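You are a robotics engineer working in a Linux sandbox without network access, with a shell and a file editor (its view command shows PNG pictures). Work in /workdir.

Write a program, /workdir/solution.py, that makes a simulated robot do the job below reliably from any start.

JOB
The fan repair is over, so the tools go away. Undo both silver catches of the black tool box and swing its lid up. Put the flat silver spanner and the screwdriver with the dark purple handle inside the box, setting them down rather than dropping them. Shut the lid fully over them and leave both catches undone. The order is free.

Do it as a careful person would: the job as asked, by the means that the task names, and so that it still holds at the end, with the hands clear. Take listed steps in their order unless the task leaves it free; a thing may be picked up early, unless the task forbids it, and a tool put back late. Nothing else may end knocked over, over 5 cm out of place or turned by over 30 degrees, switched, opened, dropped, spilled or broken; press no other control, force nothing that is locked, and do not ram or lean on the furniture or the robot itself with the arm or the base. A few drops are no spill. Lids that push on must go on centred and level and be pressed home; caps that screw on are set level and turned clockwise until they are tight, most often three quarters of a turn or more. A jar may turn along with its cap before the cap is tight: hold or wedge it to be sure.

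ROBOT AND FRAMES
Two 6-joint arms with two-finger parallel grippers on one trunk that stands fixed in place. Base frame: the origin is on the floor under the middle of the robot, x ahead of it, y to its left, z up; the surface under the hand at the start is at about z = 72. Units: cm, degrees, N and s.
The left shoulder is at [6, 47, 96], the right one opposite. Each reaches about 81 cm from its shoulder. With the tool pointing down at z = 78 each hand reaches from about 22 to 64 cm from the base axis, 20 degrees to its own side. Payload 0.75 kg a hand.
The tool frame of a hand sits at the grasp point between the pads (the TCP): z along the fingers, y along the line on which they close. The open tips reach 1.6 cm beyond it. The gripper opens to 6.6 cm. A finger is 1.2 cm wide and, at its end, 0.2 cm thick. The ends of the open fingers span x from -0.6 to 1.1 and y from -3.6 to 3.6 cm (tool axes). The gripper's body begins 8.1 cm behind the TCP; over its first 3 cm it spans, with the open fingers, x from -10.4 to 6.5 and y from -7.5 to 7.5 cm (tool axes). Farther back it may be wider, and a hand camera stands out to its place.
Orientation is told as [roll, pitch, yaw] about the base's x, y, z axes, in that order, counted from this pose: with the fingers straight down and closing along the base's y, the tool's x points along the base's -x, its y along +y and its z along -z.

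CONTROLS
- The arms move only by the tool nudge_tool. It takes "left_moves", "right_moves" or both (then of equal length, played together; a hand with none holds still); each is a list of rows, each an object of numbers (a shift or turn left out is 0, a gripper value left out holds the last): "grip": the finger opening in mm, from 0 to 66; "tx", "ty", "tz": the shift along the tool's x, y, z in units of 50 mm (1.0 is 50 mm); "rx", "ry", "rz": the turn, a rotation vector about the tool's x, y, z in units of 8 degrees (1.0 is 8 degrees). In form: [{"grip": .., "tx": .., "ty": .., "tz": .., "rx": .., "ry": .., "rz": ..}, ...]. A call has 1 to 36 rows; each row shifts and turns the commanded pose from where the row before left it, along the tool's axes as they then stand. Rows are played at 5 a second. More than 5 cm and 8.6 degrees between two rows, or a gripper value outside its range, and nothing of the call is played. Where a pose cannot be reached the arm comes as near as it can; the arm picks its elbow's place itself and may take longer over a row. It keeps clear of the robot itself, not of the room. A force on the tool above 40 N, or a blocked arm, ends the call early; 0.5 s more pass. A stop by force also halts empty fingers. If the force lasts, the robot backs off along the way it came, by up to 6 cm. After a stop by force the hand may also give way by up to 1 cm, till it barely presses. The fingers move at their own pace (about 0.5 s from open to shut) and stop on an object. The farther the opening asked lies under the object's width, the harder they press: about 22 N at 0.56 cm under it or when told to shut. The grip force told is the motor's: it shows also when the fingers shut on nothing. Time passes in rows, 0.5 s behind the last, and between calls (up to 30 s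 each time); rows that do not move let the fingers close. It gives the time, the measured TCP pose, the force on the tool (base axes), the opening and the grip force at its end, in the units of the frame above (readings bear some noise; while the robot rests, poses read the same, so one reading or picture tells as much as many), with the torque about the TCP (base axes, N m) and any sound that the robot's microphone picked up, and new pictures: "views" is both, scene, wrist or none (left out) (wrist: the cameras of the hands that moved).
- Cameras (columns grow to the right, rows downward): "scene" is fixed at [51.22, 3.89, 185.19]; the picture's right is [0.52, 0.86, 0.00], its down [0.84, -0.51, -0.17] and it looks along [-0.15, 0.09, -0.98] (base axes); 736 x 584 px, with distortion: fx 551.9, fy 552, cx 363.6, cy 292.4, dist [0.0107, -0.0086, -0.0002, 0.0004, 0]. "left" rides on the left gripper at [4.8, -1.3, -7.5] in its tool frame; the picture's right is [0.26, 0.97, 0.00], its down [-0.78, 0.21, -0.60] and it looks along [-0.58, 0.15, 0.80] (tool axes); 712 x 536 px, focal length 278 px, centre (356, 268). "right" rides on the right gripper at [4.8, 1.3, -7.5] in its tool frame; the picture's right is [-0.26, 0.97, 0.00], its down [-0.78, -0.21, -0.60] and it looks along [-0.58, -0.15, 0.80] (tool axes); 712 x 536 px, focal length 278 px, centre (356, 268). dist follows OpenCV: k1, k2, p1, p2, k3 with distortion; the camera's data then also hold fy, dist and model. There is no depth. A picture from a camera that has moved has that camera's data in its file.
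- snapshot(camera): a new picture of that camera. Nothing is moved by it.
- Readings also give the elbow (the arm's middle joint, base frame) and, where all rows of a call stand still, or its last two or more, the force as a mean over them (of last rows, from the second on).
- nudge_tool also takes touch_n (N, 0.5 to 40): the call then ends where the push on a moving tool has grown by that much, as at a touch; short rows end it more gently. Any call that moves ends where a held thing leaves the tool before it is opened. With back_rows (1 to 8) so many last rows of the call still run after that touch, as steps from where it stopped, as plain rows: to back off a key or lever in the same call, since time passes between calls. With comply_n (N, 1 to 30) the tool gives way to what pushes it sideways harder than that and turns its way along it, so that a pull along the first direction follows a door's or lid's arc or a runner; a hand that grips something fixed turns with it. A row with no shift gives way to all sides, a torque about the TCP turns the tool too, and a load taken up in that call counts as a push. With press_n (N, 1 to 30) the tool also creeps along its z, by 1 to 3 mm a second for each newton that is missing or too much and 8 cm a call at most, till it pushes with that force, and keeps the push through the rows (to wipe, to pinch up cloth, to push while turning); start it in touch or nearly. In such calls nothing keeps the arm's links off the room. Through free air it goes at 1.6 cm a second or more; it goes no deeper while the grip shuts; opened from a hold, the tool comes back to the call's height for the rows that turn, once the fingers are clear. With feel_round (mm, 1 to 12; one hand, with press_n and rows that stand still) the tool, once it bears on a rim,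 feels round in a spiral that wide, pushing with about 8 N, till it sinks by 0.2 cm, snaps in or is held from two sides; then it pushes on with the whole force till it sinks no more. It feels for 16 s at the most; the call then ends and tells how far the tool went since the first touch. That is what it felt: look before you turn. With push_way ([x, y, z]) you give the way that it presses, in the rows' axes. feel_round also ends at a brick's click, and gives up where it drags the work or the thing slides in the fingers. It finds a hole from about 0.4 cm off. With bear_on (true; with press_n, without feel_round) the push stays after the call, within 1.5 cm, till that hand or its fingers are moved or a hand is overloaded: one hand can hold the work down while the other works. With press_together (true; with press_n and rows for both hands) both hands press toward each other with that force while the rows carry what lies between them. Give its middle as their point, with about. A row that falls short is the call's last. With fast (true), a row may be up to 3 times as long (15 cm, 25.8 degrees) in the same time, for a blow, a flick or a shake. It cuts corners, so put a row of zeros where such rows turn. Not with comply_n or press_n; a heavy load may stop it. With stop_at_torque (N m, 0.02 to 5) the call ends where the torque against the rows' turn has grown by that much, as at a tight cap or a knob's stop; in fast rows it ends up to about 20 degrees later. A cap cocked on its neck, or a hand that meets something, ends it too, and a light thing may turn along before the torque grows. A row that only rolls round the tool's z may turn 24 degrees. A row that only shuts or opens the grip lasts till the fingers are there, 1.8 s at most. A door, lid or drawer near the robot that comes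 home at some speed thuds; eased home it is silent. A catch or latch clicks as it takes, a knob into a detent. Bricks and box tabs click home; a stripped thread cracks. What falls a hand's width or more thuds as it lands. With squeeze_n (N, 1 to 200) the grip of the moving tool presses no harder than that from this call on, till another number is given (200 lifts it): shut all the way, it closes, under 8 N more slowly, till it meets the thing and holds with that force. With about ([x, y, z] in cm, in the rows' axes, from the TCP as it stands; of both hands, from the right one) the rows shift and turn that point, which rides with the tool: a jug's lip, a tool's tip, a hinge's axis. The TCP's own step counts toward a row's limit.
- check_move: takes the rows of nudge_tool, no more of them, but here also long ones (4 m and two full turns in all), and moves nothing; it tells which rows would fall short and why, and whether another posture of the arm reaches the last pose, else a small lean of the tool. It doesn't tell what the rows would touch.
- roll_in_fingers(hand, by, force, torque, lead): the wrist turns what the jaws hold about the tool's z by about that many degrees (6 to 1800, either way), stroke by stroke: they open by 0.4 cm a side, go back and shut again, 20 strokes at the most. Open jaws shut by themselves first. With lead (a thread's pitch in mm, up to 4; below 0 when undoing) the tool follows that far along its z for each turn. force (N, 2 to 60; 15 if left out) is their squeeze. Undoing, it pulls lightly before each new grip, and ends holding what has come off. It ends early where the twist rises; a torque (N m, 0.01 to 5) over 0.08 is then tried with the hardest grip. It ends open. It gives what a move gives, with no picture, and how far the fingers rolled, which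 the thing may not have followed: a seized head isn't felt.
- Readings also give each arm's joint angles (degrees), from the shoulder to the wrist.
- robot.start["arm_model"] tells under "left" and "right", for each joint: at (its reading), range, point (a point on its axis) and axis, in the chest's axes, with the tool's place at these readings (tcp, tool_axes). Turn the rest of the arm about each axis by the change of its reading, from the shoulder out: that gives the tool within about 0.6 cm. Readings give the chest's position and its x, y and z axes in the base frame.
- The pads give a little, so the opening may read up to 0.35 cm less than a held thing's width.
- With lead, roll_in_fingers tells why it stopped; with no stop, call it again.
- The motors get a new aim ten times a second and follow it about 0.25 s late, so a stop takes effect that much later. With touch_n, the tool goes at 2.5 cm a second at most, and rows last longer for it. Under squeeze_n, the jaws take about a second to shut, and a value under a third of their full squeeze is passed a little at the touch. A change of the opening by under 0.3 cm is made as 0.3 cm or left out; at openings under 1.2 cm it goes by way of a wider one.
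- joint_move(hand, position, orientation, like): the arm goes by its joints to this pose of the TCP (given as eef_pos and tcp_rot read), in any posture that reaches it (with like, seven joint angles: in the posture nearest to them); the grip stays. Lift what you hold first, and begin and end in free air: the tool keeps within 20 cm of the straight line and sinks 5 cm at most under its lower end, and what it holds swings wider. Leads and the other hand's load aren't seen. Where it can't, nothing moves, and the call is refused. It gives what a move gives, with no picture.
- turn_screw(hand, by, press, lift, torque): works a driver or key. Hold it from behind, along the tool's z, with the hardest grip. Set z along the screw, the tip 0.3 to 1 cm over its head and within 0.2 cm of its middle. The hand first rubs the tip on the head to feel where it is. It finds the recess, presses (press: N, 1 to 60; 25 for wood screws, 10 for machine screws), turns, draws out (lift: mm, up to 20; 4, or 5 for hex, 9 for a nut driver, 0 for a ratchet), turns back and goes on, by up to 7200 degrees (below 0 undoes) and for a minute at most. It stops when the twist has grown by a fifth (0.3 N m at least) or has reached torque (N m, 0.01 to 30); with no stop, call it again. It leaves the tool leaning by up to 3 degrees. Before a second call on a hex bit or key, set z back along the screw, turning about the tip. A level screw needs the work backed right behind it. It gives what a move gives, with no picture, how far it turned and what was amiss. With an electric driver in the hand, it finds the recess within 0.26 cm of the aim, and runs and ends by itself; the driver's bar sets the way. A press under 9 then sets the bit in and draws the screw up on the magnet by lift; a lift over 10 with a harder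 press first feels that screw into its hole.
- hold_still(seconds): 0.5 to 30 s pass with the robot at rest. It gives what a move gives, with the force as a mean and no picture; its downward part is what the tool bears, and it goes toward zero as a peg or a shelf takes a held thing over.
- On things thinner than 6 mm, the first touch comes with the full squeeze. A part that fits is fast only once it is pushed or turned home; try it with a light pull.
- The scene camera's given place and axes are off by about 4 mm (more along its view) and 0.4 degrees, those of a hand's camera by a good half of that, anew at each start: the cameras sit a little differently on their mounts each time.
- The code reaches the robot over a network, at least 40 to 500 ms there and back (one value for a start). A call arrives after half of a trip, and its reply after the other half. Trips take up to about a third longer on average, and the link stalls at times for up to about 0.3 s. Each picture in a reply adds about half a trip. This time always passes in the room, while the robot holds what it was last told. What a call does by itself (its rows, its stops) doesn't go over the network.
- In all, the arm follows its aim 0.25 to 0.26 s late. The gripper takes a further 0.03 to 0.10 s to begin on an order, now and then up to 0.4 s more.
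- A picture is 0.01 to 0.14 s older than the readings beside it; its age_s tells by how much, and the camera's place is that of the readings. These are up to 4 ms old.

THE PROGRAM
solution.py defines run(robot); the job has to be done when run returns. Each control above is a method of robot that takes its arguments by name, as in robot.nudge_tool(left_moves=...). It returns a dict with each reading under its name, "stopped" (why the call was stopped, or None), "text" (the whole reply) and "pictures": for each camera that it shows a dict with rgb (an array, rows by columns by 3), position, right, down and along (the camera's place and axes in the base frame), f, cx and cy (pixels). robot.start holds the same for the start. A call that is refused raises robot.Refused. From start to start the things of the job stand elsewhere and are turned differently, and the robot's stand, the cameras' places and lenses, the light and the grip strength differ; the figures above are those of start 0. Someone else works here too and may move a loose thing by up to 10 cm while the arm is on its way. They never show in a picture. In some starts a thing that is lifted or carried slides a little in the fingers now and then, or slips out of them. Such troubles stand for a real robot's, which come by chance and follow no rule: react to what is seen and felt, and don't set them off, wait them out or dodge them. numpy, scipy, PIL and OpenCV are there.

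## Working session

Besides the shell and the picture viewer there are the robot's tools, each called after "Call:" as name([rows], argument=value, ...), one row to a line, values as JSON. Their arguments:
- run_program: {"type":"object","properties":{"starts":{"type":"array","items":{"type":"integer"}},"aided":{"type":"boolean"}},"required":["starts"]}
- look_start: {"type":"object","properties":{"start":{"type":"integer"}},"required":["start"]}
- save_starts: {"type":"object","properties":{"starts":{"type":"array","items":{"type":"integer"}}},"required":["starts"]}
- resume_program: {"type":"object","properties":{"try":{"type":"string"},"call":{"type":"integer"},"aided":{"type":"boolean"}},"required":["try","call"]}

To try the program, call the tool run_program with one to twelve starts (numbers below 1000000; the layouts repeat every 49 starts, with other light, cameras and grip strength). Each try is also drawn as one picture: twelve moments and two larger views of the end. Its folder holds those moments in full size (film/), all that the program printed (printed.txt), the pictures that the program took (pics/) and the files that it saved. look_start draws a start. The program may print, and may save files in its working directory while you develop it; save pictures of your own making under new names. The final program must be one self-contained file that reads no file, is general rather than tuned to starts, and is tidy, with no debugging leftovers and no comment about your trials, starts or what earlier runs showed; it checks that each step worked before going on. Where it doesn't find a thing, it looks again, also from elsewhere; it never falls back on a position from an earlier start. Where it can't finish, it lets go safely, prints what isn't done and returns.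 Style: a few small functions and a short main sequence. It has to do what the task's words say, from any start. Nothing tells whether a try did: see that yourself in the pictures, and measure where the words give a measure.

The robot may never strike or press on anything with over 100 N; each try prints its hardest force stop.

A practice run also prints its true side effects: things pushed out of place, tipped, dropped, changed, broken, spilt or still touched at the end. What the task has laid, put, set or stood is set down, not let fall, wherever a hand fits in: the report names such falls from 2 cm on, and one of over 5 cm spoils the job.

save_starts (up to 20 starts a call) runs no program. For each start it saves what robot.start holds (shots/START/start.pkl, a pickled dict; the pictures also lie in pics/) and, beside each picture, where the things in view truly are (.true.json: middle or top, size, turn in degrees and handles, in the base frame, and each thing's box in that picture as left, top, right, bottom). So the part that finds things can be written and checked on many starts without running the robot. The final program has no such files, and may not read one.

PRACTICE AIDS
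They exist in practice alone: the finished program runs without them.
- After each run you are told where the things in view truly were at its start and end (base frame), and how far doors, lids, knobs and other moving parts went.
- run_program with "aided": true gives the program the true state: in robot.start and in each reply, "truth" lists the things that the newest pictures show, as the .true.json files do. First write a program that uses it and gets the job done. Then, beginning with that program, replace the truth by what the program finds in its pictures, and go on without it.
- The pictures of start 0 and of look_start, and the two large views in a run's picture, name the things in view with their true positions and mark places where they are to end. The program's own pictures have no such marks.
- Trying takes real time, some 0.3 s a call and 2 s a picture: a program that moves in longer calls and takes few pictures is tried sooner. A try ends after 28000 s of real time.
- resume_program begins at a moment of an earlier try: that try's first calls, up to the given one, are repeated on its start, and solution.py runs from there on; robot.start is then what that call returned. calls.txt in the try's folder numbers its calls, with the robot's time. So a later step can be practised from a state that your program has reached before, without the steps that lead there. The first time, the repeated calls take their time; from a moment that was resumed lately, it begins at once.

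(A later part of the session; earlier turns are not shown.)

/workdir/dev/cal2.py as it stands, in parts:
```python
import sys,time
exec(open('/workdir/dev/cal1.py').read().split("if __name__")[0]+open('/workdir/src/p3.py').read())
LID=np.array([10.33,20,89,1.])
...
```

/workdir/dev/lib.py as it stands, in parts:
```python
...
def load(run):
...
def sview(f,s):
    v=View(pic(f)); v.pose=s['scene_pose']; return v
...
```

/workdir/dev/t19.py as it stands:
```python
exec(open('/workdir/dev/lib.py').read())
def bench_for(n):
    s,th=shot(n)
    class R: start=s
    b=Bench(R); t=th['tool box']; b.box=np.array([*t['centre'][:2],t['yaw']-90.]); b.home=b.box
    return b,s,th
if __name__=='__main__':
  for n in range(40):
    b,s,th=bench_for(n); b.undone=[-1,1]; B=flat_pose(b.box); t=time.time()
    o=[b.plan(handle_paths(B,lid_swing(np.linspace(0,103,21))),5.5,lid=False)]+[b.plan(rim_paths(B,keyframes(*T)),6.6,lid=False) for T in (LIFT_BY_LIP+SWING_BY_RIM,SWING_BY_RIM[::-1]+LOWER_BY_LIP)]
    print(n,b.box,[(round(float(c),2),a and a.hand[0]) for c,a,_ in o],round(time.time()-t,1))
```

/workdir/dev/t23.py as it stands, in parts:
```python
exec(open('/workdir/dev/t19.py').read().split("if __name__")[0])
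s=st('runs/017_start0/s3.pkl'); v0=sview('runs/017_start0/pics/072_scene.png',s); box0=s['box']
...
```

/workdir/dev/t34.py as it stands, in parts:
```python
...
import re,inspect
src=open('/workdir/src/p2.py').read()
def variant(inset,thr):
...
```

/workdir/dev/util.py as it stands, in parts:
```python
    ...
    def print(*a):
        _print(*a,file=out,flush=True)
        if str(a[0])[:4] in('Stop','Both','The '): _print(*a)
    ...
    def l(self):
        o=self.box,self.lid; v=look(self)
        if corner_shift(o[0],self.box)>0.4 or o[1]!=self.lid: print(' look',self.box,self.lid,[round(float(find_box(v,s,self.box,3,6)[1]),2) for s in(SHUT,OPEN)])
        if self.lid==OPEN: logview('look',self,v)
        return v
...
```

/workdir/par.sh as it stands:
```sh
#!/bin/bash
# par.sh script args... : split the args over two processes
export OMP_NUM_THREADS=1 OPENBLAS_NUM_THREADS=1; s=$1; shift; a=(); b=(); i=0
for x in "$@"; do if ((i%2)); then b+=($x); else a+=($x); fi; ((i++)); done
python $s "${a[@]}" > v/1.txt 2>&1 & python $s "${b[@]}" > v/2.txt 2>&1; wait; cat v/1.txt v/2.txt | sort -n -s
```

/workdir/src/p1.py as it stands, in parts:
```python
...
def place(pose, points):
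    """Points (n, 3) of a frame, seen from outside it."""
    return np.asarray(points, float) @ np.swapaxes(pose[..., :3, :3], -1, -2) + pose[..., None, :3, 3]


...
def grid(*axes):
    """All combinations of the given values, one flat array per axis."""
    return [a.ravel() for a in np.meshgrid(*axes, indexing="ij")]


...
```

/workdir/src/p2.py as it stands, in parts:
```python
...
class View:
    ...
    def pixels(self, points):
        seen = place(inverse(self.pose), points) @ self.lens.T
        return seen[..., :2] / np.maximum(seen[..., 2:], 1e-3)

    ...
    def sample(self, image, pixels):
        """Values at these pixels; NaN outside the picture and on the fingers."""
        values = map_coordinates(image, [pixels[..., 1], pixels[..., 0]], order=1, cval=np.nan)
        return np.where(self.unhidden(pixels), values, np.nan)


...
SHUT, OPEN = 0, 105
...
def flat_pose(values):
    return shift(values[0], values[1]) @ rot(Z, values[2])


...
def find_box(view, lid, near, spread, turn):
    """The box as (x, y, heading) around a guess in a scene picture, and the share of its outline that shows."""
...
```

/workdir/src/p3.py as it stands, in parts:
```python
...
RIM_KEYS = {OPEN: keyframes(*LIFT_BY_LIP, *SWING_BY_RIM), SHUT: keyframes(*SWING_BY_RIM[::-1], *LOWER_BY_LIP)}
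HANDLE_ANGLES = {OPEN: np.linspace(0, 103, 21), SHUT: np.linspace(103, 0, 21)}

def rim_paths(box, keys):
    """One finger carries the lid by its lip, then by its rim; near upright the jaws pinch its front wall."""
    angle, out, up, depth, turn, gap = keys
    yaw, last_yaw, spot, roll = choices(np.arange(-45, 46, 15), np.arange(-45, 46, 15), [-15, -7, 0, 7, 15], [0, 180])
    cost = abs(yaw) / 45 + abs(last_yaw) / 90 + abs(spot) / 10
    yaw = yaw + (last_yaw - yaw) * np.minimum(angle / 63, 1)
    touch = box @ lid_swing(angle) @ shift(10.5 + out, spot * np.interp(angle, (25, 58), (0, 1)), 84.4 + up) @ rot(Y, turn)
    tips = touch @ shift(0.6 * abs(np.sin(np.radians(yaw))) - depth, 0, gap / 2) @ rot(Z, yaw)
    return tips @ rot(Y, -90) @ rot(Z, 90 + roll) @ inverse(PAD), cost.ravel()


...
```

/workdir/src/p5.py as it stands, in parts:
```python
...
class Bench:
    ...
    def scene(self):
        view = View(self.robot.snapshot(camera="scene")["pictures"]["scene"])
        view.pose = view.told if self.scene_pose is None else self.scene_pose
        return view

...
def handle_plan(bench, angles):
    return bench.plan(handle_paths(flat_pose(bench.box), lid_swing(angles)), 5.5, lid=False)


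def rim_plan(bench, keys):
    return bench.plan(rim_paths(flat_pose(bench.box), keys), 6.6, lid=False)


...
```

```bash
cd /workdir; tail -22 runs/037_start10/trace.txt | cut -c1-170; echo; grep -B1 -A3 "swing_by_rim" runs/037_start17/trace.txt | head -24 | cut -c1-150; grep "wait\|next" runs/037_start17/trace.txt; echo; tail -12 runs/037_start8/trace.txt | cut -c1-150
```

```text
   come_down r 364.0 err [0.1 0.  0.1] gap 1.26 ner [50.8, -12.3, 73.1] 164.0 t10 ver [30.8, -8.3, 73.5] -118.0 t0  
   set_down r 366.0 err [0.3 0.3 0.3] gap 3.28 ner [50.8, -12.3, 72.8] 164.0 t1 ver [30.8, -8.3, 73.5] -118.0 t0  
 find spa r [ 49.3 -11.9 339. ] 0.65
 find scr None [ 30.5  -8.6 246. ] 0.51
 next scr r [ 10 180] 30 -> [ 52.1 -18.6  72.4] -107 10 8s
 find scr r [ 31.1  -8.1 240. ] 1.4
   come_down r 401.0 err [-0.1  0.4  0.9] gap 4.39 ner [50.8, -12.3, 72.8] 164.0 t1 ver [30.8, -8.3, 73.5] -118.0 t0  
   take_up r 402.2 err [-0.1  0.1  0.4] gap 4.41 ner [50.8, -12.3, 72.8] 164.0 t1 ver [30.8, -8.3, 73.5] -118.0 t0  
   take_up r 404.8 err [-0.   0.2  0.3] gap 2.83 ner [50.8, -12.3, 72.8] 164.0 t1 ver [31.0, -8.4, 73.4] -119.0 t3  
   come_down r 420.6 err [0.3 0.4 1.2] gap 2.83 ner [50.8, -12.3, 72.8] 164.0 t1 ver [52.7, -18.7, 74.3] -106.0 t23  
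   set_down r 422.8 err [ 0.1 -0.   0. ] gap 4.43 ner [50.9, -12.3, 72.8] 164.0 t1 ver [52.9, -18.8, 73.7] -107.0 t30  
 find scr r [ 52.9 -18.7 249. ] 1.17
saved s5 t 433.4
== put the tools in [ 50.3  -14.02 177.74]
   swing_by_rim r 449.3 err [-0.1  0.3 -0.1] gap 1.07 l 47.9 r 100.0 lid 71.6 box [50.5, -13.5, 78.1] -92.0 t0  
   swing_by_rim r 456.8 err [ 0.1 -0.1 -0.5] gap 6.34 l 48.0 r 100.0 lid 10.3 box [50.2, -13.6, 78.1] -92.0 t0  
   swing_by_rim r 464.3 err [ 0.1 -0.2 -0.3] gap 6.59 l 48.1 r 100.0 lid -0.0 box [50.2, -13.6, 78.1] -92.0 t0  
   swing_by_rim r 466.5 err [ 0.  -0.1 -0.2] gap 6.59 l 48.1 r 100.0 lid -0.0 box [50.2, -13.6, 78.1] -92.0 t0  
 look [ 50.02 -14.16 178.22] 0 [0.77, 0.29]
saved s6 t 475.3
== shut the lid [ 50.02 -14.16 178.22]
Both tools are in the box, the lid is shut and the catches are undone.

 wait scr r [ 20 180] 25 -> [ 55.  -14.7  72.4] -134 10 4s
   swing_by_rim r 203.0 err [-0.4  0.2 -0.8] gap 6.6 l 100.0 r 100.0 lid 0.1 box [55.9, -5.0, 78.1] -90.0 t0  
   swing_by_rim r 210.4 err [-0.6  0.2 -0.6] gap 6.6 l 100.0 r 100.0 lid 11.7 box [55.9, -5.0, 78.1] -90.0 t0  
   swing_by_rim r 217.8 err [-0.5  1.1 -0.3] gap 1.27 l 100.0 r 100.0 lid 60.5 box [55.5, -7.7, 78.1] -89.0 t0  
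   swing_by_rim r 225.2 err [-0.6  1.6  0.1] gap 1.2 l 100.0 r 100.0 lid 98.5 box [55.5, -7.8, 78.1] -89.0 t0  
   swing_by_rim r 229.7 err [-0.   0.2  0. ] gap 4.01 l 100.0 r 100.0 lid 105.0 box [55.5, -7.8, 78.1] -89.0 t0  
 look [ 55.62  -6.97 181.45] 105 [0.63, 1.0]
saved s4 t 235.7
== open the lid [ 55.62  -6.97 181.45]
--
 next scr None 8s
   swing_by_rim r 359.5 err [ 0.1  0.2 -0.4] gap 0.38 l 100.0 r 100.0 lid 87.4 box [55.6, -7.8, 78.1] -88.0 t0  
MOVED spanner [56.  -5.7 72.8] [55.2 -4.4 72.8] swing_by_rim 367.4
MOVED tape measure [ 61.5 -15.7  75.7] [ 60.4 -14.6  75.7] swing_by_rim 367.4
MOVED pliers [ 52.2 -15.8  73.2] [ 51.1 -14.4  73.2] swing_by_rim 367.4
   swing_by_rim r 367.4 err [ 0.2 -0.1 -0.6] gap 5.64 l 100.0 r 100.0 lid 46.4 box [54.8, -6.5, 78.1] -90.0 t0  
   swing_by_rim r 374.9 err [ 0.3 -0.3 -0.4] gap 6.46 l 100.0 r 100.0 lid 4.1 box [54.7, -6.5, 78.1] -91.0 t0  
   swing_by_rim r 381.3 err [-0.  -0.2 -0.3] gap 6.6 l 100.0 r 100.0 lid -0.0 box [54.7, -6.5, 78.1] -91.0 t0 heard: thud 
 look [ 54.68  -5.72 179.89] 0 [0.87, 0.48]
 wait scr None 7s
 find scr None [ 38.8  -5.7 249. ] 0.55
 wait scr None 7s
   swing_by_rim r 416.6 err [-0.4  0.2 -0.6] gap 6.6 l 100.0 r 100.0 lid 0.7 box [54.7, -6.5, 78.1] -91.0 t0  
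   swing_by_rim r 424.1 err [-0.5  0.2 -0.6] gap 6.6 l 100.0 r 100.0 lid 15.6 box [54.7, -6.5, 78.1] -91.0 t0  
 wait spa l [ 10 180] 0 -> [58.9  3.3 72.4] 60 -30 3s
 wait scr r [ 20 180] 25 -> [ 55.  -14.7  72.4] -134 10 3s
 wait spa l [ 10 180] 0 -> [58.8  3.3 72.4] 60 -30 2s
 wait scr r [ 20 180] 25 -> [ 55.  -14.7  72.4] -134 10 4s
 next spa l [  0 180] 0 -> [34. -2. 72.] 80 0 5s
 next spa r [0 0] 0 -> [55.6 -5.5 72.4] -28 20 8s
 next scr None 8s
 wait scr None 7s
 wait scr None 7s
 next scr None 8s

   swing_by_rim l 422.6 err [ 0.2  0.1 -0.2] gap 6.58 l 100.0 r 100.0 lid -0.0 box [51.4, 0.7, 78.1] -82.0 t0  
 look [ 51.26   0.98 187.87] 0 [0.9, 0.37]
   slide_box l 449.5 err [ 0.1 -0.   0.2] gap 6.58 l 100.0 r 100.0 lid -0.0 box [51.8, 0.3, 78.1] -82.0 t0  
   slide_box l 454.5 err [-0.2 -0.  -0.2] gap 6.58 l 100.0 r 100.0 lid -0.0 box [51.8, 0.3, 78.1] -82.0 t0  
 look [ 51.57   0.59 188.17] 0 [0.9, 0.34]
   slide_box l 476.2 err [-0.  -0.   0.2] gap 6.58 l 100.0 r 100.0 lid -0.0 box [51.8, 0.2, 78.1] -82.0 t0  
   slide_box l 480.8 err [-0.2 -0.1  0. ] gap 6.58 l 100.0 r 100.0 lid -0.0 box [51.8, 0.2, 78.1] -82.0 t0  
   slide_box l 504.9 err [-0.1 -0.2  0.5] gap 6.58 l 100.0 r 100.0 lid -0.0 box [51.8, 0.2, 78.1] -82.0 t0  
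   slide_box l 509.7 err [-0.3 -0.1 -0.1] gap 6.58 l 100.0 r 100.0 lid -0.0 box [51.8, 0.2, 78.1] -82.0 t0  
saved s6 t 516.1
== shut the lid [ 51.62   0.53 188.21]
Both tools are in the box, the lid is shut and the catches are undone.
```

View /workdir/runs/037_start10/film.png

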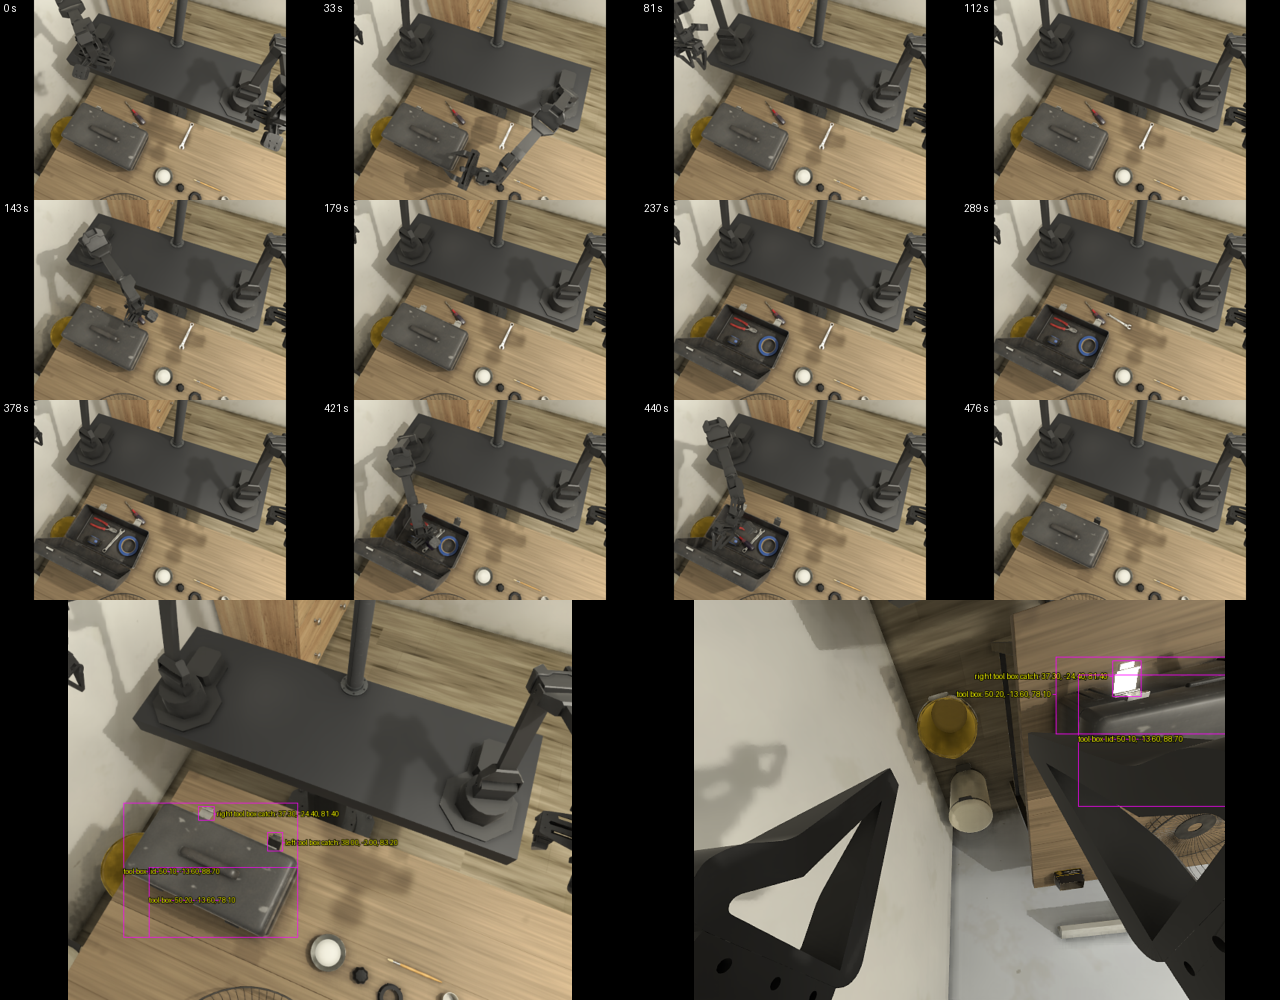

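```bash
cd /workdir; cat > dev/t44.py <<'E'
exec(open('/workdir/dev/t19.py').read().split("if __name__")[0])
import inspect
src=open('src/p3.py').read()+open('src/p2.py').read()+open('src/p4.py').read(); i=src.index('def rim_paths'); fn=src[i:src.index('\n\n\n',i)]
for n in map(int,sys.argv[1:]):
    b,s,th=bench_for(n); b.undone=[-1,1]; o=[]
    if handle_plan(b,HANDLE_ANGLES[OPEN])[1]: continue
    for ramp in ('(25, 58)','(25, 49)','(15, 49)','(35, 49)'):
        exec(fn.replace('(25, 58)',ramp))
        o.append(' '.join('%s%.1f'%(a.hand[0] if a else '',c) for c,a,_ in [rim_plan(b,RIM_KEYS[k]) for k in(OPEN,SHUT)]))
    print(n,b.box.round(),*o,sep=' | ',flush=True)
E
time ./par.sh dev/t44.py $(seq 0 39)
cat > dev/t45.py <<'E'
exec(open('/workdir/dev/lib.py').read())
class R: start={'left_joint angles':[0]*7,'right_joint angles':[0]*7}
def looks(v,box):
    x,y=grid(np.arange(12.5,15.1,.5),np.arange(-1,1.1,.5))
    return np.array([v.sample(v.light,v.pixels(place(flat_pose(box),np.c_[x,y+s*11.2,81.7+0*x]))) for s in(-1,1)])
for d in sorted(glob.glob('runs/03[2-7]*')):
    if not os.path.exists(d+'/s6.pkl'): continue
    F=sorted(glob.glob(d+'/pics/*scene.png')); calls=[l.split() for l in open(d+'/calls.txt')]; T=[float(c[1]) for c in calls if c[3]=='snapshot']
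    L=[]
    for k in '36':
        s,A=pickle.load(open(d+f'/s{k}.pkl','rb')); t=max(a['reply']['t'] for a in A); off=len(F)-len(T)
        i=min(np.searchsorted(T,t)+off,len(F)-1); v=sview(F[i],s); L.append(looks(v,find_box(v,SHUT,s['box'],3,6)[0]))
    print(d[5:],L[0].mean(1),L[1].mean(1),abs(L[0]-L[1]).mean(1))
E
python dev/t45.py
```

```text
0 | [  46.  -10. -180.] | r2.4 r1.2 | r2.4 r1.2 | r2.4 r1.2 | r2.4 r1.2
1 | [  46.   -6. -186.] | r2.3 r1.4 | r2.3 r1.4 | r2.3 r1.4 | r2.3 r1.4
2 | [  46.   -5. -180.] | r3.1 r2.0 | r3.1 r2.0 | r3.1 r2.0 | r3.1 r2.0
3 | [  46.   -7. -182.] | r2.7 r1.5 | r2.7 r1.5 | r2.7 r1.5 | r2.7 r1.5
4 | [  51.   -5. -180.] | r1.3 r1.3 | r1.3 r1.3 | r1.3 r1.3 | r1.3 r1.3
5 | [  50.   -9. -176.] | r1.4 r1.4 | r1.4 r1.4 | r1.4 r1.4 | r1.4 r1.4
7 | [  46.  -17. -177.] | r2.5 r1.6 | r2.5 r1.6 | r2.5 r1.6 | r2.5 r1.6
8 | [  52.   -3. -171.] | l2.3 l2.3 | l2.3 l2.3 | l2.3 l2.3 | l2.4 l2.4
9 | [  51.   -5. -180.] | r1.3 r1.3 | r1.3 r1.3 | r1.3 r1.3 | r1.3 r1.3
10 | [  51.  -13. -183.] | r0.6 r0.6 | r0.6 r0.6 | r0.6 r0.6 | r0.6 r0.6
11 | [  51.   -5. -180.] | r1.3 r1.3 | r1.3 r1.3 | r1.3 r1.3 | r1.3 r1.3
13 | [  51.   -5. -180.] | r1.3 r1.3 | r1.3 r1.3 | r1.3 r1.3 | r1.3 r1.3
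14 | [  47.   -5. -181.] | r1.2 r1.1 | r1.2 r1.1 | r1.2 r1.1 | r1.2 r1.1
15 | [  48.  -10. -181.] | r0.5 r0.5 | r0.5 r0.5 | r0.5 r0.5 | r0.5 r0.5
17 | [  56.   -5. -180.] | r2.4 r2.4 | r2.4 r2.4 | r2.4 r2.4 | r2.4 r2.4
18 | [  51.   -5. -180.] | r1.3 r1.3 | r1.3 r1.3 | r1.3 r1.3 | r1.3 r1.3
19 | [  51.    0. -180.] | l2.1 l2.1 | l2.1 l2.1 | l2.1 l2.1 | l2.1 l2.1
21 | [  56.    0. -180.] | l3.8 l3.8 | l3.8 l3.8 | l3.8 l3.8 | l3.8 l3.8
22 | [  51.   -6. -180.] | r1.3 r1.3 | r1.3 r1.3 | r1.3 r1.3 | r1.3 r1.3
23 | [  54.  -12. -174.] | r2.2 r2.2 | r2.2 r2.2 | r2.2 r2.2 | r2.2 r2.2
25 | [  56.   -8. -181.] | r2.6 r2.6 | r2.6 r2.6 | r2.6 r2.6 | r2.6 r2.6
27 | [  47.  -10. -183.] | r0.9 r0.5 | r0.9 r0.5 | r0.9 r0.5 | r0.9 r0.5
28 | [  51.    0. -180.] | l2.1 l2.1 | l2.1 l2.1 | l2.1 l2.1 | l2.1 l2.1
30 | [  56.    0. -180.] | l3.8 l3.8 | l3.8 l3.8 | l3.8 l3.8 | l3.8 l3.8
31 | [  48.   -2. -191.] | r1.1 r1.1 | r1.1 r1.1 | r1.1 r1.1 | r1.1 r1.1
32 | [  49.    2. -168.] | l1.1 l1.1 | l1.1 l1.1 | l1.1 l1.1 | l1.1 l1.1
33 | [  52.  -11. -173.] | r1.3 r1.3 | r1.3 r1.3 | r1.3 r1.3 | r1.3 r1.3
34 | [  46.   -2. -183.] | r2.6 r1.6 | r2.6 r1.6 | r2.6 r1.6 | r2.6 r1.6
35 | [  52.  -14. -181.] | r0.6 r0.6 | r0.6 r0.6 | r0.6 r0.6 | r0.6 r0.6
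36 | [  56.    0. -180.] | l3.8 l3.8 | l3.8 l3.8 | l3.8 l3.8 | l3.8 l3.8
37 | [  51.   -5. -180.] | r1.3 r1.3 | r1.3 r1.3 | r1.3 r1.3 | r1.3 r1.3
38 | [  46.   -1. -182.] | r2.6 r1.3 | r2.6 r1.3 | r2.6 r1.3 | r2.6 r1.3
39 | [  56.    0. -180.] | l3.8 l3.8 | l3.8 l3.8 | l3.8 l3.8 | l3.8 l3.8
032_start14 [5.11 4.93] [5.05 4.93] [0.08 0.02]
032_start21 [5.32 5.03] [5.28 5.01] [0.05 0.03]
032_start6 [4.94 5.09] [4.94 5.09] [0.02 0.03]
032_start7 [4.99 4.9 ] [4.99 4.92] [0.01 0.03]
033_start16 [5.08 5.13] [5.07 5.15] [0.03 0.02]
033_start21 [5.32 5.04] [5.28 5.01] [0.05 0.04]
034_start0 [4.92 4.74] [4.9  4.81] [0.03 0.12]
034_start35 [5.41 5.01] [5.42 5.02] [0.02 0.02]
034_start4 [5.33 5.02] [5.27 5.04] [0.08 0.07]
036_start11 [5.51 5.37] [5.52 5.34] [0.01 0.04]
036_start20 [4.93 4.9 ] [4.93 4.92] [0.02 0.04]
036_start24 [4.88 5.03] [4.88 5.  ] [0.01 0.04]
036_start27 [5.03 4.82] [5.06 4.83] [0.03 0.02]
036_start29 [4.9 5.1] [4.9  5.12] [0.02 0.03]
037_start1 [4.9  4.89] [4.86 4.87] [0.04 0.04]
037_start10 [4.85 4.83] [3.88 4.81] [0.99 0.03]
037_start13 [5.47 5.1 ] [5.46 5.07] [0.03 0.04]
037_start15 [5.25 5.28] [5.23 5.34] [0.02 0.08]
037_start8 [5.33 5.08] [5.38 5.14] [0.06 0.06]
037_start9 [5.43 5.04] [5.42 5.02] [0.03 0.04]
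real	0m5.535s
user	0m8.831s
sys	0m0.678s
```

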